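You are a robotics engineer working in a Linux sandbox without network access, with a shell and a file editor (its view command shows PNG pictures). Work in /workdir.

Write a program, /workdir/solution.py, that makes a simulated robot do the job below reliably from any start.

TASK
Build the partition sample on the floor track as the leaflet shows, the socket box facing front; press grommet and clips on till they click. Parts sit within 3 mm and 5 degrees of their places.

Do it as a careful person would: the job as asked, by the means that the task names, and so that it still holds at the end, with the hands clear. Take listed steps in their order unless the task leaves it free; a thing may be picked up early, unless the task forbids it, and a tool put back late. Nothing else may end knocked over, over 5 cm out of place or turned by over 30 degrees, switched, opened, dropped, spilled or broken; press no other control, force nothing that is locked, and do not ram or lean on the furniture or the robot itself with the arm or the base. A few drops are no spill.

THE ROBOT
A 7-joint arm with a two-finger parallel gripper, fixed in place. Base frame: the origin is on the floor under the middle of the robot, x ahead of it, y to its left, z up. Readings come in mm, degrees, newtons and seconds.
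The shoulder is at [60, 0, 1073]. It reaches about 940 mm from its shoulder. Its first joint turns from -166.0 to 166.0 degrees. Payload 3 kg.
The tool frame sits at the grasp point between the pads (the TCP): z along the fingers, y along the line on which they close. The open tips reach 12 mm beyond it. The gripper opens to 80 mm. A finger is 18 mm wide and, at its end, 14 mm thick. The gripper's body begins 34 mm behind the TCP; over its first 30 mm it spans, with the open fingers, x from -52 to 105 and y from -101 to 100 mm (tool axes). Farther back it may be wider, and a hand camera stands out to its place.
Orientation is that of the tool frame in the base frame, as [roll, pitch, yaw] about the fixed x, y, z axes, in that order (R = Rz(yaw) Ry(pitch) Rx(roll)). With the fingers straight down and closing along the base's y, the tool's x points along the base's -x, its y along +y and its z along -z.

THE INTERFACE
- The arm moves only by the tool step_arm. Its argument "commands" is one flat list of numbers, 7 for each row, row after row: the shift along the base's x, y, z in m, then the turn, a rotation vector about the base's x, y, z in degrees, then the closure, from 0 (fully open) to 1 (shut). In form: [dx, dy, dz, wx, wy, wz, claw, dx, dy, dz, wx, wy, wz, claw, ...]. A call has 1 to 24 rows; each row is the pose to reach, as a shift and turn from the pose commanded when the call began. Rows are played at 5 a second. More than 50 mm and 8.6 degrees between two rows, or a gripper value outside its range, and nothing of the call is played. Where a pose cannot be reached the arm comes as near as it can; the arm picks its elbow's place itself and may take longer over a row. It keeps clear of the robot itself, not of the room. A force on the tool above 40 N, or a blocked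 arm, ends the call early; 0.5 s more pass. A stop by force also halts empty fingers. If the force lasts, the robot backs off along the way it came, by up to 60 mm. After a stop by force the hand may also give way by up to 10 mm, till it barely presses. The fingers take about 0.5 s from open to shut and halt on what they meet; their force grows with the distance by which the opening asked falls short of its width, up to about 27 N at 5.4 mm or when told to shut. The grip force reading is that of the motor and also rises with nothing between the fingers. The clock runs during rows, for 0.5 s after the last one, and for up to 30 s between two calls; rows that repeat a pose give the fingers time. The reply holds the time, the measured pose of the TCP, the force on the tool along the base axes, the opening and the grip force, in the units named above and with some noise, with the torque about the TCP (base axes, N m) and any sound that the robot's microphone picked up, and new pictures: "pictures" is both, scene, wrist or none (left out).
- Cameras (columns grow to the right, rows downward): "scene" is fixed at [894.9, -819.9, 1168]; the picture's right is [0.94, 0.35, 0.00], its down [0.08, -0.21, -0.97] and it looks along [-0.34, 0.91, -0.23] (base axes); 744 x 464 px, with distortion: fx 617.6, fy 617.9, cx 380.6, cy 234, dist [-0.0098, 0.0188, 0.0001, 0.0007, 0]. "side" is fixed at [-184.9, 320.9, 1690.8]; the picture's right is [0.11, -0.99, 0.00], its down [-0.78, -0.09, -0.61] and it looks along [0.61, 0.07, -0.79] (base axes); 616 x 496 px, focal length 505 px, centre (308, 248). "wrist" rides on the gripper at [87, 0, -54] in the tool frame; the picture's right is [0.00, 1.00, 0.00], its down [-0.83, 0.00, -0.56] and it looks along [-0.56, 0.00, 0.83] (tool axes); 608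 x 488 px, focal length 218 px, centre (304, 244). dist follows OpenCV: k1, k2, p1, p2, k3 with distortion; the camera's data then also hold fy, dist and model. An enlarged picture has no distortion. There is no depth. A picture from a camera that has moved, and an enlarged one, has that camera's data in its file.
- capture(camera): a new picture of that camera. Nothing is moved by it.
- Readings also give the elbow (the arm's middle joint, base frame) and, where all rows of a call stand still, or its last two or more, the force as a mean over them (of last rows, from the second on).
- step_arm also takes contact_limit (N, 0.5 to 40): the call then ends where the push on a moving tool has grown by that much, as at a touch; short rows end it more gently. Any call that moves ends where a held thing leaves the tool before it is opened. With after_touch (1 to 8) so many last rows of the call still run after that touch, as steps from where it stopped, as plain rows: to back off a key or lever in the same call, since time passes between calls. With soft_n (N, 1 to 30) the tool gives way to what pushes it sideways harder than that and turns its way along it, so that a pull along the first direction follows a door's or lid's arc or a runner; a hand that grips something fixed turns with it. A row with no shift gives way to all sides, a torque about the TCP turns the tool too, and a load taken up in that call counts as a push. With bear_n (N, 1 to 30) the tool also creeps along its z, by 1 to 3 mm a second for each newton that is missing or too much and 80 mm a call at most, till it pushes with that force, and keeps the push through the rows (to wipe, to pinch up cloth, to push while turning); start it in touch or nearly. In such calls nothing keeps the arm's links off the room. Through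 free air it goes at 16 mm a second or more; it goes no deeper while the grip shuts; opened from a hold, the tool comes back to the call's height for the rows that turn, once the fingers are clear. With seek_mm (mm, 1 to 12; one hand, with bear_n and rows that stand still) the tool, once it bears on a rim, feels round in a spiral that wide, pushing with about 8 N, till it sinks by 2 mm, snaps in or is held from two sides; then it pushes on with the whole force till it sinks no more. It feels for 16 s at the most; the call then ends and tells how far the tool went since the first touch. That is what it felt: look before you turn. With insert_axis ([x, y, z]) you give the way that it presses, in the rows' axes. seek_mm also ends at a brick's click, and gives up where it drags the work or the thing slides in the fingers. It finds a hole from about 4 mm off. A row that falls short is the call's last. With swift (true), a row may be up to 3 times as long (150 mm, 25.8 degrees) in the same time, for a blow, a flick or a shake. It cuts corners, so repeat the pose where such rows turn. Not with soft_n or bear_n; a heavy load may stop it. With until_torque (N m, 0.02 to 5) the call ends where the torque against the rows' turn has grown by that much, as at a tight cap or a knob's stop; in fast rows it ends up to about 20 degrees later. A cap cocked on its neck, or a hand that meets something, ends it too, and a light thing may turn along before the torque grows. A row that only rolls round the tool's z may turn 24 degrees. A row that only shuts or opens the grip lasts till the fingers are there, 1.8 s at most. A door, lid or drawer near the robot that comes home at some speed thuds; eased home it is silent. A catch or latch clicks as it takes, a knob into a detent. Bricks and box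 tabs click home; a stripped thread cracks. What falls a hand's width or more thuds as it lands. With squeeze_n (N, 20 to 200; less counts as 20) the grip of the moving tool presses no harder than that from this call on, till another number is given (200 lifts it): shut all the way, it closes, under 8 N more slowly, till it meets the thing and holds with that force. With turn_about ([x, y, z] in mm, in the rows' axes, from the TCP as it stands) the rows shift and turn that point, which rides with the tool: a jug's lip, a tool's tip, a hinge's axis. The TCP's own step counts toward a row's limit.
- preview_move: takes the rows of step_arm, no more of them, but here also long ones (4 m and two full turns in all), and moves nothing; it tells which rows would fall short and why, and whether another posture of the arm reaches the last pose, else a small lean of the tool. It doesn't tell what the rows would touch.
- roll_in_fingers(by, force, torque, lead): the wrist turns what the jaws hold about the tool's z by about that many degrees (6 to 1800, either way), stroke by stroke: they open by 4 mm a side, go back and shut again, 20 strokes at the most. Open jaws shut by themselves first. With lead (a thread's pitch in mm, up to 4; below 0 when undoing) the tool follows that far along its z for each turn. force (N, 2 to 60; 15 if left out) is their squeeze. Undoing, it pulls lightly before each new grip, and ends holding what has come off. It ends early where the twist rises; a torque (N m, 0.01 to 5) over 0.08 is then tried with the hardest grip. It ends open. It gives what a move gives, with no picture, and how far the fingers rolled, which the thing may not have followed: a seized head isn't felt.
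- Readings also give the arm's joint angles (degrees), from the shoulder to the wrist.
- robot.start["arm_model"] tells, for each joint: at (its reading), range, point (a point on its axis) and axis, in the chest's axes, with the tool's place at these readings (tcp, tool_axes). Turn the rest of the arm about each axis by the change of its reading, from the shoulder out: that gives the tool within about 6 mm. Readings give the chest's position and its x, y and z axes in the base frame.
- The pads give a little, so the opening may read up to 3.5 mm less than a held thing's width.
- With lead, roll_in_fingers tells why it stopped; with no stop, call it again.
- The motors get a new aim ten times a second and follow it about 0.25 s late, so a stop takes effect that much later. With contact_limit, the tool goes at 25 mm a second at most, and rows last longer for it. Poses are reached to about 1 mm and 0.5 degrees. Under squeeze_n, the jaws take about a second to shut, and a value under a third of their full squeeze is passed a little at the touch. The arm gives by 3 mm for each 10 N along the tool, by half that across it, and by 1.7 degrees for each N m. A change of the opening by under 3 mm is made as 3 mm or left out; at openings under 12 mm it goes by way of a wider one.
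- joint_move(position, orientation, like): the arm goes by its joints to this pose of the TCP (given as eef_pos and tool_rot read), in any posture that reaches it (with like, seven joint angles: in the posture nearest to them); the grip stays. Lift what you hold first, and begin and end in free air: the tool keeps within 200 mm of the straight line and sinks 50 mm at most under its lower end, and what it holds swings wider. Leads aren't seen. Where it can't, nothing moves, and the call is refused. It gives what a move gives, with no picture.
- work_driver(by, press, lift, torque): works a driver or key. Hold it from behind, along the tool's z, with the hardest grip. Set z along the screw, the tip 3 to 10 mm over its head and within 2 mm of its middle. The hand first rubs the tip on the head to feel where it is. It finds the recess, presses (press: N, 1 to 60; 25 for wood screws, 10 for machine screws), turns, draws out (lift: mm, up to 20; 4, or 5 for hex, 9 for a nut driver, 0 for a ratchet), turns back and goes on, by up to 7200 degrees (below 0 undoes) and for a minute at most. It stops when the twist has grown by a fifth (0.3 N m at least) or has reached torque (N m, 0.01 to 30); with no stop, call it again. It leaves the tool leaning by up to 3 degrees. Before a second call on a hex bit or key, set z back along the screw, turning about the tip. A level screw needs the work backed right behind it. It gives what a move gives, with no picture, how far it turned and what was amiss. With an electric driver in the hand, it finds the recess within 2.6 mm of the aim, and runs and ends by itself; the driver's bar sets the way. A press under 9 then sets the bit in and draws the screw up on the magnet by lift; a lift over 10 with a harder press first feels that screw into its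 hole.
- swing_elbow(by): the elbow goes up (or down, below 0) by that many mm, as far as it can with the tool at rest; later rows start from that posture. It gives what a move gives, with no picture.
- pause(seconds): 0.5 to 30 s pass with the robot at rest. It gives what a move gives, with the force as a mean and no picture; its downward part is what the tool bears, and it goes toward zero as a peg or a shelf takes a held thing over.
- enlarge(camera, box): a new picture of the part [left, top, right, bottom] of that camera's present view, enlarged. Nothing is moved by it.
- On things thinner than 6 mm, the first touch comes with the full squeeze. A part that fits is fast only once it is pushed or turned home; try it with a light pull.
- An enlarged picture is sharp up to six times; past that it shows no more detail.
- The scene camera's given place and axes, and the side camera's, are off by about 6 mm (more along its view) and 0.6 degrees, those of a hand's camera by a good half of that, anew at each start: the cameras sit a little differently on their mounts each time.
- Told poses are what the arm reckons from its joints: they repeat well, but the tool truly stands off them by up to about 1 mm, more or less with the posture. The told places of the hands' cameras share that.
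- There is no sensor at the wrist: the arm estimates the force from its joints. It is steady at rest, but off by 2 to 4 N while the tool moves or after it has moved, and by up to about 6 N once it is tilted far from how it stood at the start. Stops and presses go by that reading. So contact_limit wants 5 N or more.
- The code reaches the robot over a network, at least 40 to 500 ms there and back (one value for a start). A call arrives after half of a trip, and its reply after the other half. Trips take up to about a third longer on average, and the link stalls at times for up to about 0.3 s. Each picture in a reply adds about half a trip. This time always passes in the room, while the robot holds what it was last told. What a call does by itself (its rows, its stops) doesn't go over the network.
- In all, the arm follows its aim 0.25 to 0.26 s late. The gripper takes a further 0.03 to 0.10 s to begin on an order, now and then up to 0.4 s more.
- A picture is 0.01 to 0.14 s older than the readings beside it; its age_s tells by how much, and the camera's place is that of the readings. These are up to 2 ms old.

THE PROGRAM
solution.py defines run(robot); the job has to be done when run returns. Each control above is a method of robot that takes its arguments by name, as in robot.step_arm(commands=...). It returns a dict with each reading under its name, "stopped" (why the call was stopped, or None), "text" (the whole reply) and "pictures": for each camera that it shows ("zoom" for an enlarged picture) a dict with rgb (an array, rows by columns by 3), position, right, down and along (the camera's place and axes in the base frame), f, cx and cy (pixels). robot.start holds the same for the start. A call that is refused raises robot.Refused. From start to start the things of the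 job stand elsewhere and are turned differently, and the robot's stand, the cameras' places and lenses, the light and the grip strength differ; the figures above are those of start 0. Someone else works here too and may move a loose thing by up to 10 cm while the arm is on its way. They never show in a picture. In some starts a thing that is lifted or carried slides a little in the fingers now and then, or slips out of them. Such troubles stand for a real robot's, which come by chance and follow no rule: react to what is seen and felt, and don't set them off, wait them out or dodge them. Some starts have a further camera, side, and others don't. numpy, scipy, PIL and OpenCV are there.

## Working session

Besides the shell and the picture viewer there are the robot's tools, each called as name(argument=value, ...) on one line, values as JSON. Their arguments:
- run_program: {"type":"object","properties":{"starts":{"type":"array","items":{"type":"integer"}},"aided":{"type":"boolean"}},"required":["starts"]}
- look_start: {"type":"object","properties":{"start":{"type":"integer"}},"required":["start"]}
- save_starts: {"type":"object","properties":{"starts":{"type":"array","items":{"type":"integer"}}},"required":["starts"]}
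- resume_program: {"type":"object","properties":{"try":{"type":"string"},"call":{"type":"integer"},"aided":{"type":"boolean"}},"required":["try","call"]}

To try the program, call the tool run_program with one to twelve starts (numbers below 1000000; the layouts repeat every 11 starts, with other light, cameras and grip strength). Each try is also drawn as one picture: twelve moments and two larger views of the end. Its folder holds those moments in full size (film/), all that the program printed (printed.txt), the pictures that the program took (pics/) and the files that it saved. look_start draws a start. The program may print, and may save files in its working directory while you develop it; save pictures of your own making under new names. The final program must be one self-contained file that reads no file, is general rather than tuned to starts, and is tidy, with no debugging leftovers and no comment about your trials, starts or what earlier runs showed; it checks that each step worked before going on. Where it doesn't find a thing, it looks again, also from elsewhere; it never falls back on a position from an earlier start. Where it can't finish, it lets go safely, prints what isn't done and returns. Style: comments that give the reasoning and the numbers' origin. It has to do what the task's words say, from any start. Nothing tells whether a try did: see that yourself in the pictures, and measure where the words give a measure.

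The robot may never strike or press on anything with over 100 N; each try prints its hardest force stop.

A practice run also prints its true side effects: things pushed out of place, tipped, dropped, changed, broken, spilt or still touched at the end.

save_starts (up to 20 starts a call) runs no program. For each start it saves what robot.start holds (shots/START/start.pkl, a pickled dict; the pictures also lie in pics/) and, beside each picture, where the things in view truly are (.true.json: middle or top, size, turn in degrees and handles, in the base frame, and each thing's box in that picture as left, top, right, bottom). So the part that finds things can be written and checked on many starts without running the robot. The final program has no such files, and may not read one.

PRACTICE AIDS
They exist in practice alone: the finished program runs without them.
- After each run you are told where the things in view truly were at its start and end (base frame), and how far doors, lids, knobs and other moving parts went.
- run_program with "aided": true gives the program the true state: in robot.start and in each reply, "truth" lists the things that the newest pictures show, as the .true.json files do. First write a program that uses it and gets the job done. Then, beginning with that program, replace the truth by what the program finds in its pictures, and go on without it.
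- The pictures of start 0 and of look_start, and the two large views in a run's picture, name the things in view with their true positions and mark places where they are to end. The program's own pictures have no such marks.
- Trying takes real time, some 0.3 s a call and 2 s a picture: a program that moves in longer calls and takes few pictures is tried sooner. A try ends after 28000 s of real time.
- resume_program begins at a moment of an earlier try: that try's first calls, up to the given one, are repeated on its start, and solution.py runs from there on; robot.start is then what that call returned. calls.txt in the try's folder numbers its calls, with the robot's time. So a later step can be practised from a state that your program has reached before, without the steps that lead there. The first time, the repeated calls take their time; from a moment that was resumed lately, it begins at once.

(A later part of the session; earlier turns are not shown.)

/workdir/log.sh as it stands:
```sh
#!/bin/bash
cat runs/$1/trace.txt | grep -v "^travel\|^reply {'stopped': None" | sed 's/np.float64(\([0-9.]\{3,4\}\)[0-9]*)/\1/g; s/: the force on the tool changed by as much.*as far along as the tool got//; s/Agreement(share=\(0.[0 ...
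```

run_program(starts=[68,69,70,71,72,73,74,75,76,77,78])

```text
start 68: the program ran to its end; ended at 1170 s after 672 calls; force stops 0; side effects: none; picture: runs/024_start68/film.png
truly, at the start (base frame, mm): steel stud middle [696.0, -361.0, 805.0], turned -143.0 degrees; steel stud middle [659.0, -46.0, 805.0], turned -177.0 degrees; steel stud middle [938.0, -216.0, 805.0], turned -103.0 degrees; wool slab middle [436.0, -560.0, 793.0], turned 157.0 degrees; blue socket box middle [484.0, -656.0, 782.0], turned 90.0 degrees; head track middle [468.0, -193.0, 757.0], turned 29.0 degrees; white conduit middle [315.0, -527.0, 793.0], turned 135.0 degrees; green plasterboard middle [787.0, -115.0, 815.0], turned -135.0 degrees; pink plasterboard middle [832.0, -161.0, 815.0], turned -135.0 degrees; black grommet middle [388.0, -620.0, 748.0], turned 155.0 degrees; orange clip middle [215.0, -467.0, 751.0], turned 138.0 degrees; orange clip middle [255.0, -623.0, 751.0], turned -85.0 degrees
truly, at the end (base frame, mm): steel stud middle [552.0, -340.0, 825.0], turned -135.0 degrees; steel stud middle [631.0, -261.0, 825.0], turned -135.0 degrees; steel stud middle [473.0, -418.0, 825.0], turned 45.0 degrees; wool slab middle [590.0, -301.0, 831.0], turned -135.0 degrees; blue socket box middle [513.0, -379.0, 820.0], turned -135.0 degrees; head track middle [552.0, -339.0, 882.0], turned -135.0 degrees; white conduit middle [513.0, -378.0, 895.0], turned 49.0 degrees; green plasterboard middle [528.0, -316.0, 825.0], turned -135.0 degrees; pink plasterboard middle [575.0, -363.0, 825.0], turned -135.0 degrees; black grommet middle [513.0, -378.0, 893.0], turned 171.0 degrees; orange clip middle [481.0, -410.0, 888.0], turned -135.0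 degrees; orange clip middle [623.0, -268.0, 888.0], turned -135.0 degrees; leaflet middle [792.0, -535.0, 873.0], turned -148.0 degrees
may be off its place: pink board

start 69: the program ran to its end; ended at 1168 s after 668 calls; force stops 0; side effects: none; picture: runs/024_start69/film.png
truly, at the start (base frame, mm): steel stud middle [-12.0, 651.0, 805.0], turned -159.0 degrees; steel stud middle [134.0, 697.0, 805.0], turned 126.0 degrees; steel stud middle [293.0, 820.0, 805.0], turned 70.0 degrees; wool slab middle [679.0, 451.0, 793.0], turned -129.0 degrees; blue socket box middle [764.0, 410.0, 782.0], turned 126.0 degrees; head track middle [270.0, 340.0, 757.0], turned -41.0 degrees; white conduit middle [598.0, 244.0, 793.0], turned -135.0 degrees; green plasterboard middle [186.0, 716.0, 815.0], turned -45.0 degrees; pink plasterboard middle [231.0, 762.0, 815.0], turned -45.0 degrees; black grommet middle [381.0, 354.0, 748.0], turned 91.0 degrees; orange clip middle [566.0, 356.0, 751.0], turned -25.0 degrees; orange clip middle [468.0, 289.0, 751.0], turned -101.0 degrees
truly, at the end (base frame, mm): steel stud middle [332.0, 559.0, 825.0], turned -45.0 degrees; steel stud middle [489.0, 403.0, 825.0], turned 135.0 degrees; steel stud middle [410.0, 481.0, 825.0], turned -44.0 degrees; wool slab middle [372.0, 520.0, 831.0], turned -45.0 degrees; blue socket box middle [450.0, 443.0, 820.0], turned -45.0 degrees; head track middle [411.0, 481.0, 882.0], turned -45.0 degrees; white conduit middle [450.0, 442.0, 895.0], turned -84.0 degrees; green plasterboard middle [387.0, 457.0, 825.0], turned -45.0 degrees; pink plasterboard middle [433.0, 505.0, 825.0], turned -45.0 degrees; black grommet middle [450.0, 442.0, 893.0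], turned 68.0 degrees; orange clip middle [481.0, 410.0, 888.0], turned -45.0 degrees; orange clip middle [340.0, 552.0, 888.0], turned 134.0 degrees; leaflet middle [665.0, 716.0, 873.0], turned -44.0 degrees
grommet: the grommet is not where it was

start 70: the program ran to its end; ended at 1663 s after 876 calls; force stops 0; side effects: none; picture: runs/024_start70/film.png
truly, at the start (base frame, mm): steel stud middle [600.0, 575.0, 805.0], turned 28.0 degrees; steel stud middle [118.0, 674.0, 805.0], turned -134.0 degrees; steel stud middle [240.0, 649.0, 805.0], turned -128.0 degrees; wool slab middle [556.0, 701.0, 793.0], turned 70.0 degrees; blue socket box middle [767.0, 286.0, 782.0], turned -94.0 degrees; head track middle [344.0, 491.0, 757.0], turned -59.0 degrees; white conduit middle [668.0, 315.0, 793.0], turned -135.0 degrees; green plasterboard middle [257.0, 787.0, 815.0], turned -45.0 degrees; pink plasterboard middle [302.0, 832.0, 815.0], turned -45.0 degrees; black grommet middle [552.0, 244.0, 748.0], turned 158.0 degrees; orange clip middle [504.0, 322.0, 751.0], turned -90.0 degrees; orange clip middle [472.0, 231.0, 751.0], turned -133.0 degrees
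truly, at the end (base frame, mm): steel stud middle [481.0, 551.0, 825.0], turned -45.0 degrees; steel stud middle [559.0, 473.0, 825.0], turned 135.0 degrees; steel stud middle [402.0, 630.0, 825.0], turned -45.0 degrees; wool slab middle [442.0, 590.0, 831.0], turned -45.0 degrees; blue socket box middle [519.0, 513.0, 820.0], turned -45.0 degrees; head track middle [481.0, 552.0, 882.0], turned -45.0 degrees; white conduit middle [519.0, 513.0, 895.0], turned 91.0 degrees; green plasterboard middle [456.0, 528.0, 825.0], turned -45.0 degrees; pink plasterboard middle [504.0, 576.0, 825.0], turned -45.0 degrees; black grommet middle [520.0, 512.0, 893.0], turned 91.0 degrees; orange clip middle [410.0, 623.0, 888.0], turned -45.0 degrees; orange clip middle [551.0, 481.0, 888.0], turned -47.0 degrees; leaflet middle [768.0, 723.0, 873.0], turned -44.0 degrees
left stud: the stud did not come away
right stud: the arm was stopped on its way
right clip: the clip did not come away
right clip: the clip is not where it was

start 71: the program ran to its end; ended at 1334 s after 724 calls; force stops 0; side effects: none; picture: runs/024_start71/film.png
truly, at the start (base frame, mm): steel stud middle [37.0, 671.0, 805.0], turned -46.0 degrees; steel stud middle [161.0, 581.0, 805.0], turned 130.0 degrees; steel stud middle [406.0, 714.0, 805.0], turned 47.0 degrees; wool slab middle [632.0, 119.0, 793.0], turned -66.0 degrees; blue socket box middle [800.0, 156.0, 782.0], turned 179.0 degrees; head track middle [307.0, 353.0, 757.0], turned 126.0 degrees; white conduit middle [668.0, 173.0, 793.0], turned -135.0 degrees; green plasterboard middle [257.0, 646.0, 815.0], turned -45.0 degrees; pink plasterboard middle [302.0, 691.0, 815.0], turned -45.0 degrees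; black grommet middle [605.0, 221.0, 748.0], turned 1.0 degrees; orange clip middle [447.0, 163.0, 751.0], turned -138.0 degrees; orange clip middle [729.0, 35.0, 751.0], turned 140.0 degrees
truly, at the end (base frame, mm): steel stud middle [402.0, 488.0, 825.0], turned -45.0 degrees; steel stud middle [481.0, 410.0, 825.0], turned -45.0 degrees; steel stud middle [560.0, 332.0, 825.0], turned 135.0 degrees; wool slab middle [443.0, 448.0, 831.0], turned 135.0 degrees; blue socket box middle [520.0, 370.0, 820.0], turned -45.0 degrees; head track middle [481.0, 410.0, 882.0], turned -45.0 degrees; white conduit middle [521.0, 371.0, 895.0], turned 104.0 degrees; green plasterboard middle [456.0, 387.0, 825.0], turned -45.0 degrees; pink plasterboard middle [505.0, 434.0, 825.0], turned -45.0 degrees; black grommet middle [521.0, 371.0, 893.0], turned -12.0 degrees; orange clip middle [552.0, 339.0, 888.0], turned -45.0 degrees; orange clip middle [411.0, 481.0, 888.0], turned -44.0 degrees; leaflet middle [733.0, 549.0, 873.0], turned -32.0 degrees
right clip: the clip is not where it was

start 72: the program ran to its end; ended at 1260 s after 682 calls; force stops 0; side effects: none; picture: runs/024_start72/film.png
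truly, at the start (base frame, mm): steel stud middle [456.0, 574.0, 805.0], turned -169.0 degrees; steel stud middle [320.0, 753.0, 805.0], turned 19.0 degrees; steel stud middle [123.0, 633.0, 805.0], turned -23.0 degrees; wool slab middle [607.0, 370.0, 793.0], turned -121.0 degrees; blue socket box middle [698.0, 316.0, 782.0], turned 8.0 degrees; head track middle [288.0, 393.0, 757.0], turned -69.0 degrees; white conduit middle [597.0, 244.0, 793.0], turned -135.0 degrees; green plasterboard middle [186.0, 716.0, 815.0], turned -45.0 degrees; pink plasterboard middle [231.0, 762.0, 815.0], turned -45.0 degrees; black grommet middle [479.0, 180.0, 748.0], turned -46.0 degrees; orange clip middle [411.0, 231.0, 751.0], turned 12.0 degrees; orange clip middle [759.0, 200.0, 751.0], turned 178.0 degrees
truly, at the end (base frame, mm): steel stud middle [410.0, 481.0, 825.0], turned -45.0 degrees; steel stud middle [489.0, 402.0, 825.0], turned 135.0 degrees; steel stud middle [331.0, 559.0, 825.0], turned -45.0 degrees; wool slab middle [371.0, 520.0, 831.0], turned -45.0 degrees; blue socket box middle [450.0, 442.0, 820.0], turned -45.0 degrees; head track middle [410.0, 481.0, 882.0], turned -45.0 degrees; white conduit middle [450.0, 442.0, 895.0], turned -109.0 degrees; green plasterboard middle [386.0, 458.0, 825.0], turned -45.0 degrees; pink plasterboard middle [433.0, 505.0, 825.0], turned -45.0 degrees; black grommet middle [449.0, 442.0, 893.0], turned -35.0 degrees; orange clip middle [339.0, 551.0, 888.0], turned -45.0 degrees; orange clip middle [481.0, 410.0, 888.0], turned -44.0 degrees; leaflet middle [670.0, 638.0, 873.0], turned -42.0 degrees

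start 73: the program ran to its end; ended at 1950 s after 996 calls; force stops 0; side effects: none; picture: runs/024_start73/film.png
truly, at the start (base frame, mm): steel stud middle [748.0, 341.0, 805.0], turned -125.0 degrees; steel stud middle [436.0, 324.0, 805.0], turned 61.0 degrees; steel stud middle [283.0, 420.0, 805.0], turned -2.0 degrees; wool slab middle [628.0, 141.0, 793.0], turned -176.0 degrees; blue socket box middle [580.0, -168.0, 782.0], turned -60.0 degrees; head track middle [320.0, 88.0, 757.0], turned -108.0 degrees; white conduit middle [445.0, -200.0, 793.0], turned -180.0 degrees; green plasterboard middle [488.0, 425.0, 815.0], turned -90.0 degrees; pink plasterboard middle [552.0, 425.0, 815.0], turned -90.0 degrees; black grommet middle [489.0, -299.0, 748.0], turned 37.0 degrees; orange clip middle [287.0, -246.0, 751.0], turned 29.0 degrees; orange clip middle [635.0, -67.0, 751.0], turned -95.0 degrees
truly, at the end (base frame, mm): steel stud middle [480.0, -11.0, 825.0], turned 90.0 degrees; steel stud middle [480.0, 100.0, 825.0], turned -90.0 degrees; steel stud middle [480.0, 211.0, 825.0], turned -90.0 degrees; wool slab middle [480.0, 154.0, 831.0], turned -90.0 degrees; blue socket box middle [481.0, 45.0, 820.0], turned -90.0 degrees; head track middle [480.0, 99.0, 882.0], turned -90.0 degrees; white conduit middle [481.0, 44.0, 895.0], turned 147.0 degrees; green plasterboard middle [446.0, 100.0, 825.0], turned -90.0 degrees; pink plasterboard middle [513.0, 100.0, 825.0], turned -90.0 degrees; black grommet middle [480.0, 44.0, 893.0], turned 78.0 degrees; orange clip middle [480.0, 199.0, 888.0], turned -90.0 degrees; orange clip middle [480.0, -1.0, 888.0], turned -90.0 degrees; leaflet middle [814.0, 65.0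, 873.0], turned -85.0 degrees
left clip: the arm was stopped on its way
right clip: the arm was stopped on its way
right clip: the arm was stopped on its way
right clip: the arm was stopped on its way
right clip: there was no way to take the clip

start 74: the program ran to its end; ended at 1004 s after 600 calls; force stops 0; side effects: none; picture: runs/024_start74/film.png
truly, at the start (base frame, mm): steel stud middle [61.0, 555.0, 805.0], turned 177.0 degrees; steel stud middle [104.0, 661.0, 805.0], turned -25.0 degrees; steel stud middle [296.0, 797.0, 805.0], turned -134.0 degrees; wool slab middle [676.0, 239.0, 793.0], turned 118.0 degrees; blue socket box middle [668.0, 410.0, 782.0], turned 139.0 degrees; head track middle [211.0, 455.0, 757.0], turned 161.0 degrees; white conduit middle [527.0, 315.0, 793.0], turned -135.0 degrees; green plasterboard middle [115.0, 787.0, 815.0], turned -45.0 degrees; pink plasterboard middle [161.0, 832.0, 815.0], turned -45.0 degrees; black grommet middle [430.0, 652.0, 748.0], turned -130.0 degrees; orange clip middle [525.0, 425.0, 751.0], turned -26.0 degrees; orange clip middle [575.0, 231.0, 751.0], turned 53.0 degrees
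truly, at the end (base frame, mm): steel stud middle [339.0, 552.0, 825.0], turned -45.0 degrees; steel stud middle [261.0, 630.0, 825.0], turned -45.0 degrees; steel stud middle [418.0, 473.0, 825.0], turned 135.0 degrees; wool slab middle [301.0, 590.0, 831.0], turned 135.0 degrees; blue socket box middle [378.0, 511.0, 820.0], turned -45.0 degrees; head track middle [340.0, 552.0, 882.0], turned -45.0 degrees; white conduit middle [378.0, 512.0, 895.0], turned -90.0 degrees; green plasterboard middle [315.0, 529.0, 825.0], turned -45.0 degrees; pink plasterboard middle [158.0, 836.0, 776.0], turned -45.0 degrees; black grommet middle [379.0, 512.0, 893.0], turned -113.0 degrees; orange clip middle [525.0, 425.0, 751.0], turned -26.0 degrees; orange clip middle [575.0, 231.0, 751.0], turned 53.0 degrees
pink board: the pink board does not go in
pink board: the pink board met something as it was set down
pink board: the pink board met something as it was set down
pink board: the pink board met something as it was set down
pink board: the pink board met something as it was set down
pink board: the pink board met something as it was set down
pink board: the pink board met something as it was set down
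pink board: the pink board met something as it was set down
pink board: the pink board met something as it was set down
pink board: the pink board met something as it was set down
not done: pink board
not done: left clip
not done: right clip

start 75: the program ran to its end; ended at 1365 s after 934 calls; force stops 1, the hardest at 40 N; side effects: none; picture: runs/024_start75/film.png
truly, at the start (base frame, mm): steel stud middle [234.0, 827.0, 805.0], turned 120.0 degrees; steel stud middle [308.0, 647.0, 805.0], turned -48.0 degrees; steel stud middle [196.0, 466.0, 805.0], turned -137.0 degrees; wool slab middle [731.0, 226.0, 793.0], turned 21.0 degrees; blue socket box middle [627.0, 318.0, 782.0], turned 41.0 degrees; head track middle [309.0, 286.0, 757.0], turned 126.0 degrees; white conduit middle [527.0, 244.0, 793.0], turned -135.0 degrees; green plasterboard middle [115.0, 716.0, 815.0], turned -45.0 degrees; pink plasterboard middle [161.0, 762.0, 815.0], turned -45.0 degrees; black grommet middle [413.0, 576.0, 748.0], turned -142.0 degrees; orange clip middle [478.0, 288.0, 751.0], turned 110.0 degrees; orange clip middle [504.0, 154.0, 751.0], turned 103.0 degrees
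truly, at the end (base frame, mm): steel stud middle [418.0, 403.0, 825.0], turned 135.0 degrees; steel stud middle [261.0, 560.0, 825.0], turned -45.0 degrees; steel stud middle [340.0, 481.0, 825.0], turned -45.0 degrees; wool slab middle [301.0, 520.0, 831.0], turned 135.0 degrees; blue socket box middle [379.0, 442.0, 820.0], turned -45.0 degrees; head track middle [340.0, 482.0, 882.0], turned -45.0 degrees; white conduit middle [379.0, 442.0, 895.0], turned 121.0 degrees; green plasterboard middle [316.0, 457.0, 825.0], turned -45.0 degrees; pink plasterboard middle [363.0, 504.0, 825.0], turned -45.0 degrees; black grommet middle [379.0, 442.0, 893.0], turned -160.0 degrees; orange clip middle [410.0, 411.0, 888.0], turned 135.0 degrees; orange clip middle [269.0, 552.0, 888.0], turned 135.0 degrees; leaflet middle [571.0, 683.0, 873.0], turned -61.0 degrees
head track: the head track does not go in

start 76: the program ran to its end; ended at 1256 s after 717 calls; force stops 0; side effects: none; picture: runs/024_start76/film.png
truly, at the start (base frame, mm): steel stud middle [81.0, 590.0, 805.0], turned -111.0 degrees; steel stud middle [222.0, 531.0, 805.0], turned -47.0 degrees; steel stud middle [48.0, 749.0, 805.0], turned -152.0 degrees; wool slab middle [590.0, 451.0, 793.0], turned 66.0 degrees; blue socket box middle [646.0, 364.0, 782.0], turned 10.0 degrees; head track middle [205.0, 435.0, 757.0], turned -49.0 degrees; white conduit middle [527.0, 315.0, 793.0], turned -135.0 degrees; green plasterboard middle [115.0, 787.0, 815.0], turned -45.0 degrees; pink plasterboard middle [161.0, 832.0, 815.0], turned -45.0 degrees; black grommet middle [422.0, 645.0, 748.0], turned -85.0 degrees; orange clip middle [384.0, 298.0, 751.0], turned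 144.0 degrees; orange clip middle [593.0, 201.0, 751.0], turned -107.0 degrees
truly, at the end (base frame, mm): steel stud middle [261.0, 630.0, 825.0], turned -45.0 degrees; steel stud middle [418.0, 473.0, 825.0], turned 135.0 degrees; steel stud middle [340.0, 551.0, 825.0], turned -45.0 degrees; wool slab middle [302.0, 591.0, 831.0], turned 135.0 degrees; blue socket box middle [378.0, 512.0, 820.0], turned -44.0 degrees; head track middle [340.0, 552.0, 882.0], turned -45.0 degrees; white conduit middle [379.0, 512.0, 895.0], turned 36.0 degrees; green plasterboard middle [315.0, 528.0, 825.0], turned -45.0 degrees; pink plasterboard middle [363.0, 576.0, 825.0], turned -45.0 degrees; black grommet middle [379.0, 512.0, 893.0], turned -44.0 degrees; orange clip middle [410.0, 481.0, 888.0], turned -45.0 degrees; orange clip middle [269.0, 622.0, 888.0], turned -45.0 degrees; leaflet middle [639.0, 713.0, 873.0], turned -34.0 degrees
pink board: the arm was stopped on its way
may be off its place: pink board

start 77: the program ran to its end; ended at 1536 s after 917 calls; force stops 0; side effects: none; picture: runs/024_start77/film.png
truly, at the start (base frame, mm): steel stud middle [417.0, 690.0, 805.0], turned 171.0 degrees; steel stud middle [304.0, 725.0, 805.0], turned -120.0 degrees; steel stud middle [109.0, 526.0, 805.0], turned -143.0 degrees; wool slab middle [785.0, 283.0, 793.0], turned -178.0 degrees; blue socket box middle [700.0, 51.0, 782.0], turned 100.0 degrees; head track middle [248.0, 383.0, 757.0], turned -51.0 degrees; white conduit middle [597.0, 173.0, 793.0], turned -135.0 degrees; green plasterboard middle [186.0, 646.0, 815.0], turned -45.0 degrees; pink plasterboard middle [231.0, 691.0, 815.0], turned -45.0 degrees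; black grommet middle [476.0, 179.0, 748.0], turned 158.0 degrees; orange clip middle [380.0, 161.0, 751.0], turned -118.0 degrees; orange clip middle [580.0, 382.0, 751.0], turned 36.0 degrees
truly, at the end (base frame, mm): steel stud middle [410.0, 411.0, 825.0], turned -45.0 degrees; steel stud middle [332.0, 489.0, 825.0], turned -45.0 degrees; steel stud middle [489.0, 332.0, 825.0], turned 135.0 degrees; wool slab middle [371.0, 449.0, 831.0], turned 135.0 degrees; blue socket box middle [450.0, 371.0, 820.0], turned -45.0 degrees; head track middle [410.0, 411.0, 882.0], turned -45.0 degrees; white conduit middle [450.0, 371.0, 895.0], turned 3.0 degrees; green plasterboard middle [386.0, 387.0, 825.0], turned -45.0 degrees; pink plasterboard middle [433.0, 435.0, 825.0], turned -45.0 degrees; black grommet middle [449.0, 372.0, 893.0], turned 81.0 degrees; orange clip middle [340.0, 482.0, 888.0], turned 135.0 degrees; orange clip middle [481.0, 340.0, 888.0], turned -45.0 degrees; leaflet middle [679.0, 575.0, 873.0], turned -41.0 degrees
grommet: the arm was stopped on its way
pink board: the pink board did not come away
left clip: the clip is not where it was
left clip: the arm was stopped on its way
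right clip: the clip did not come away

start 78: the program ran to its end; ended at 2424 s after 1096 calls; force stops 0; side effects: none; picture: runs/024_start78/film.png
truly, at the start (base frame, mm): steel stud middle [178.0, 718.0, 805.0], turned 51.0 degrees; steel stud middle [-43.0, 335.0, 805.0], turned 140.0 degrees; steel stud middle [-165.0, 360.0, 805.0], turned 151.0 degrees; wool slab middle [496.0, 398.0, 793.0], turned 157.0 degrees; blue socket box middle [636.0, 641.0, 782.0], turned 130.0 degrees; head track middle [174.0, 387.0, 757.0], turned -7.0 degrees; white conduit middle [550.0, 495.0, 793.0], turned -90.0 degrees; green plasterboard middle [-75.0, 538.0, 815.0], turned 0.0 degrees; pink plasterboard middle [-75.0, 602.0, 815.0], turned 0.0 degrees; black grommet middle [484.0, 503.0, 748.0], turned -71.0 degrees; orange clip middle [431.0, 682.0, 751.0], turned -115.0 degrees; orange clip middle [366.0, 379.0, 751.0], turned 138.0 degrees
truly, at the end (base frame, mm): steel stud middle [140.0, 531.0, 825.0], turned 0.0 degrees; steel stud middle [362.0, 531.0, 825.0], turned -180.0 degrees; steel stud middle [251.0, 531.0, 825.0], turned 0.0 degrees; wool slab middle [196.0, 530.0, 831.0], turned 180.0 degrees; blue socket box middle [307.0, 531.0, 820.0], turned 0.0 degrees; head track middle [251.0, 531.0, 882.0], turned 0.0 degrees; white conduit middle [307.0, 531.0, 895.0], turned 138.0 degrees; green plasterboard middle [251.0, 496.0, 825.0], turned 0.0 degrees; pink plasterboard middle [251.0, 564.0, 825.0], turned 0.0 degrees; black grommet middle [307.0, 531.0, 893.0], turned -48.0 degrees; orange clip middle [-135.0, 345.0, 751.0], turned 1.0 degrees; orange clip middle [151.0, 531.0, 888.0], turned 0.0 degrees
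socket box: the box is not where it was
head track: the arm was stopped on its way
grommet: there was no way to take the grommet
right clip: the arm was stopped on its way
right clip: there was no way to take the clip
right clip: there was no way to take the clip
right clip: there was no way to take the clip
right clip: there was no way to take the clip
right clip: there was no way to take the clip
right clip: the arm was stopped on its way
right clip: the fingers met something at the clip
right clip: the fingers met something at the clip
right clip: the fingers met something at the clip
not done: right clip
```

```bash
cd /workdir && cp solution.py good_024.py && ./log.sh 024_start74 200 | sed -n '/===== pink/,$p' | grep -v "^hunt\|^inspect" | head -110
```

```text
===== pink board
plan pink board cost 6.0 12.5 9.5 [ 6.77 -0. 138.26]
confirm pink board [ 0.76 -0.01 0.55 0.02 -0.07 -0.03] A(0.96 118/118) 0.49 82
confirm pink board [ 1.24 0.15 -0.08 -0. 0.16 0.01] A(0.95 116/116) 0.57 83
grip pink board 12.5 12.1 37.0 [-0.1 -0.6 -0.5] off [ 0.17 -0.25 -0.21 0.15 0.1 -0.06]
hold pink board [ 0.34 -0.07 0.24 -0. -0.03 -0.04] 0.92 61 84 12.1 0 [0.91 0.91 0.89]
base [ 0.39 -3.35 0.11 0.01 -0. 0.1 ] A(0.51 118/465) [85]
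hold pink board [-0.1 0.25 -0.17 0. -0.29 0.05] 0.93 61 86 12.1 0 [0.91 0.91 0.84]
base [ 0.39 -3.34 0.11 0.01 -0. 0.1 ] A(0.96 63/936) [85, 86]
reply {'stopped': "stopped in row 5"}
down pink board aim [0. 0.] height 134.2 stopped in row 5 [-0.5 -1.6 -2.1] [0.25 0.18 0.22] 12.1 1
hold pink board [ 0.16 -0.08 -0.15 0. -0. 0.01] 0.94 62 87 12.1 0 [0.93 0.92 0.92]
heights 134.5683618119582 134.6654144143367 134.76246701671525
hold pink board [ 0.26 -0.01 -0.06 0. 0. -0.03] 0.93 61 88 12.1 0 [0.93 0.91 0.91]
base [ 0.39 -3.35 0.11 0.01 -0. 0.1 ] A(0.51 118/952) [85, 88]
reply {'stopped': "stopped in row 5"}
down pink board aim [0. 0.] height 134.2 stopped in row 5 [-1.1 -0.5 -2.1] [ 0.27 -0.05 0.06] 12.1 1
hold pink board [ 0.24 0.14 0.15 0. -0.04 0.08] 0.94 61 89 12.1 0 [0.93 0.93 0.93]
heights 133.60341051410114 133.95865902300397 134.3139075319068
hold pink board [-0.11 -0.26 -0.12 -0. -0.25 -0.02] 0.94 62 90 12.1 0 [0.92 0.92 0.91]
base [ 0.39 -3.35 0.11 0.01 -0. 0.1 ] A(0.51 118/936) [85, 90]
reply {'stopped': "stopped in row 5"}
down pink board aim [0.9 0. ] height 134.4 stopped in row 5 [-1.6 -0.9 -0.8] [0.41 0.09 0.2 ] 12.1 1
hold pink board [ 0.3 -0.23 0.21 -0. 0.04 -0.01] 0.95 64 91 12.1 0 [0.94 0.94 0.91]
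heights 133.73830932098144 134.126451435055 134.5145935491286
hold pink board [ 0.23 0.2 -0.23 -0. -0.09 -0.04] 0.93 63 92 12.1 0 [0.92 0.92 0.92]
base [ 0.39 -3.35 0.11 0.01 -0. 0.1 ] A(0.51 119/952) [85, 92]
reply {'stopped': "stopped in row 6"}
down pink board aim [-0.9 0. ] height 134.1 stopped in row 6 [-1.5 -1.3 -2.3] [ 0.41 -0.06 -0.07] 12.1 1
hold pink board [ 0.19 0.22 -0.04 0. -0.09 -0.02] 0.95 63 93 12.1 0 [0.94 0.93 0.93]
heights 133.92243835017996 134.2744244120204 134.62641047386083
hold pink board [ 0.29 -0.17 0.08 0. 0.07 0.04] 0.95 63 94 12.1 0 [0.94 0.93 0.84]
base [ 0.39 -3.35 0.11 0.01 -0. 0.1 ] A(0.51 119/948) [85, 94]
reply {'stopped': "stopped in row 6"}
down pink board aim [0. 0.9] height 134.0 stopped in row 6 [-1.1 -1.2 -2.9] [ 0.31 -0.04 -0.16] 12.1 1
hold pink board [ 0.27 -0.12 0.11 -0. -0.07 -0.04] 0.95 64 95 12.1 0 [0.94 0.93 0.93]
heights 133.49487296336622 133.84700201059078 134.19913105781535
hold pink board [ 0.83 0.2 -0.9 0. 0.08 0.02] 0.95 65 96 12.1 1 [0.92 0.92 0.88]
base [ 0.39 -3.35 0.11 0.01 -0. 0.1 ] A(0.51 118/948) [85, 96]
reply {'stopped': "stopped in row 5"}
down pink board aim [ 0. -0.9] height 134.3 stopped in row 5 [-0.7 -0.2 -3. ] [ 0.17 0.12 -0.01] 12.1 1
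hold pink board [ 0.29 -0.44 0.06 0. -0.33 0.1 ] 0.95 68 97 12.1 0 [0.93 0.93 0.9 ]
heights 133.72645359279477 134.19074059059474 134.65502758839472
hold pink board [ 0.22 0.54 0.09 -0. -0.05 -0.09] 0.95 66 98 12.1 0 [0.94 0.92 0.83]
base [ 0.39 -3.35 0.11 0.01 -0. 0.1 ] A(0.51 118/948) [85, 98]
reply {'stopped': "stopped in row 5"}
down pink board aim [1.9 0. ] height 134.0 stopped in row 5 [-0.1 -1. -1.6] [0.05 0.04 0.09] 12.1 1
hold pink board [ 0.24 -0.46 -0.27 -0. -0.11 -0.06] 0.95 69 99 12.1 1 [0.94 0.94 0.86]
heights 133.62911385308678 134.2610291090496 134.89294436501237
hold pink board [0.18 0.38 0.23 0. 0.03 0.09] 0.94 68 100 12.1 0 [0.93 0.92 0.92]
base [ 0.39 -3.35 0.11 0.01 -0. 0.1 ] A(0.51 119/952) [85, 100]
reply {'stopped': "stopped in row 6"}
down pink board aim [-1.9 0. ] height 134.1 stopped in row 6 [ 0. 0.2 -2.8] [0.27 0.18 0.27] 12.1 1
hold pink board [ 0.25 -0.16 -0.32 -0. -0.22 -0.03] 0.95 70 101 12.1 1 [0.93 0.94 0.92]
heights 133.71663687974956 134.34996770220886 134.98329852466816
hold pink board [ 0.11 0.58 0.05 0. -0.08 0.06] 0.93 66 102 12.1 0 [0.91 0.91 0.91]
base [-0.22 0. -0.26 -0. -0.01 -0. ] A(0.34 25/964) [85, 102]
down pink board aim [0. 1.9] height 13.8 None [-0.7 -1.4 1.5] [0.31 0.13 0.1 ] 12.4 1
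hold pink board [-0.37 -0.53 -1.91 0. -1.48 0.19] 0.90 75 103 12.1 SLID 0 [0.8 0.78 0.8 ]
heights 11.362490613773645 15.811616558630881 20.26074250348812
hold pink board [-0.11 0.13 1.51 -0. -1.64 -0.25] 0.92 85 104 12.1 SLID 0 [0.82 0.81 0.78]
base [ 0.39 -3.35 0.11 0.01 -0. 0.1 ] A(0.51 119/956) [85, 104]
reply {'stopped': "stopped in row 5"}
down pink board aim [ 0. -1.9] height 134.6 stopped in row 5 [-1.5 -0.5 -1.8] [ 0.34 -0.15 0.21] 12.1 1
hold pink board [ 0.06 -0.18 0.35 0. -0.06 -0.01] 0.95 85 105 12.1 0 [0.95 0.95 0.95]
heights 134.41514355259596 134.6785010558914 134.94185855918676
TROUBLE the pink board does not go in None
hold pink board [-0.02 0.01 0.27 0. 0.01 0.04] 0.96 85 106 12.1 0 [0.96 0.96 0.96]
reply {'out of reach, approached as far as the arm can': 'row 1'}
hold pink board [-2.07 0.12 4.27 -0. 1.32 -0. ] 0.92 84 107 12.1 SLID 2 [0.81 0.81 0.81]
reply {'stopped': "stopped in row 6"}
TROUBLE the pink board met something as it was set down stopped in row 6
hold pink board [ 0.37 0.21 -0.5 -0. -0.54 -0.11] 0.91 82 108 12.1 0 [0.88 0.87 0.81]
reply {'out of reach, approached as far as the arm can': 'row 1'}
hold pink board [ 0.64 -0.29 0.17 0. -0.01 0.11] 0.92 85 109 12.1 1 [0.91 0.91 0.91]
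reply {'stopped': "stopped in row 7"}
TROUBLE the pink board met something as it was set down stopped in row 7
hold pink board [ 0.25 -0.13 0.03 0. -0.38 -0.01] 0.92 86 110 12.1 0 [0.9 0.9 0.9]
hold pink board [ 0.21 -0.15 -0.15 0. 0.03 0.02] 0.92 86 111 12.1 0 [0.91 0.91 0.91]
reply {'stopped': "stopped in row 7"}
TROUBLE the pink board met something as it was set down stopped in row 7
hold pink board [ 0.25 0.6 -0.14 -0. -0.23 -0.02] 0.92 83 112 12.1 0 [0.91 0.89 0.9 ]
hold pink board [ 0.21 -0.21 0.06 0. 0.02 0.02] 0.93 85 113 12.1 1 [0.92 0.92 0.92]
reply {'stopped': "stopped in row 7"}
TROUBLE the pink board met something as it was set down stopped in row 7
hold pink board [ 0.16 0.07 -0.43 -0. -0.19 -0.03] 0.92 84 114 12.1 0 [0.91 0.9 0.91]
hold pink board [ 0.11 -0.18 0.47 -0. 0.05 0.02] 0.93 84 115 12.1 1 [0.92 0.93 0.92]
reply {'stopped': "stopped in row 7"}
TROUBLE the pink board met something as it was set down stopped in row 7
hold pink board [ 0.25 0.03 -0.35 -0. -0.25 -0.04] 0.94 84 116 12.1 0 [0.93 0.92 0.92]
hold pink board [-0.05 0.06 -0.26 -0. 0.08 0. ] 0.94 85 117 12.1 0 [0.93 0.93 0.93]
reply {'stopped': "stopped in row 7"}
TROUBLE the pink board met something as it was set down stopped in row 7
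hold pink board [ 0.28 -0.25 0.2 -0. -0.05 -0.07] 0.92 85 118 12.1 0 [0.91 0.9 0.9 ]
hold pink board [-0.04 -0.07 -0. -0. -0.06 0.01] 0.93 85 119 12.1 0 [0.92 0.92 0.92]
reply {'stopped': "stopped in row 7"}
TROUBLE the pink board met something as it was set down stopped in row 7
hold pink board [ 0.14 0.36 -0.35 -0. -0.16 -0.08] 0.91 83 120 12.1 1 [0.9 0.9 0.87]
hold pink board [ 0.05 -0.14 0.69 -0. 0.07 0.01] 0.93 84 121 12.1 0 [0.91 0.91 0.91]
reply {'stopped': "stopped in row 7"}
TROUBLE the pink board met something as it was set down stopped in row 7
hold pink board [ 0.38 -0.16 -0.68 -0. -0.33 -0. ] 0.92 84 122 12.1 2 [0.89 0.89 0.9 ]
hold pink board [-0.1 0.01 0.18 -0. 0.02 -0. ] 0.93 85 123 12.1 0 [0.93 0.93 0.93]
reply {'stopped': "stopped in row 6"}
TROUBLE the pink board met something as it was set down stopped in row 6
hold pink board [-0.02 0.17 -0.08 -0. -0.1 0.07] 0.93 84 124 12.1 0 [0.92 0.92 0.92]
reply {'stopped': "stopped in row 7"}
reply {'stopped': "stopped in row 3"}
cpu 143.652014366
```

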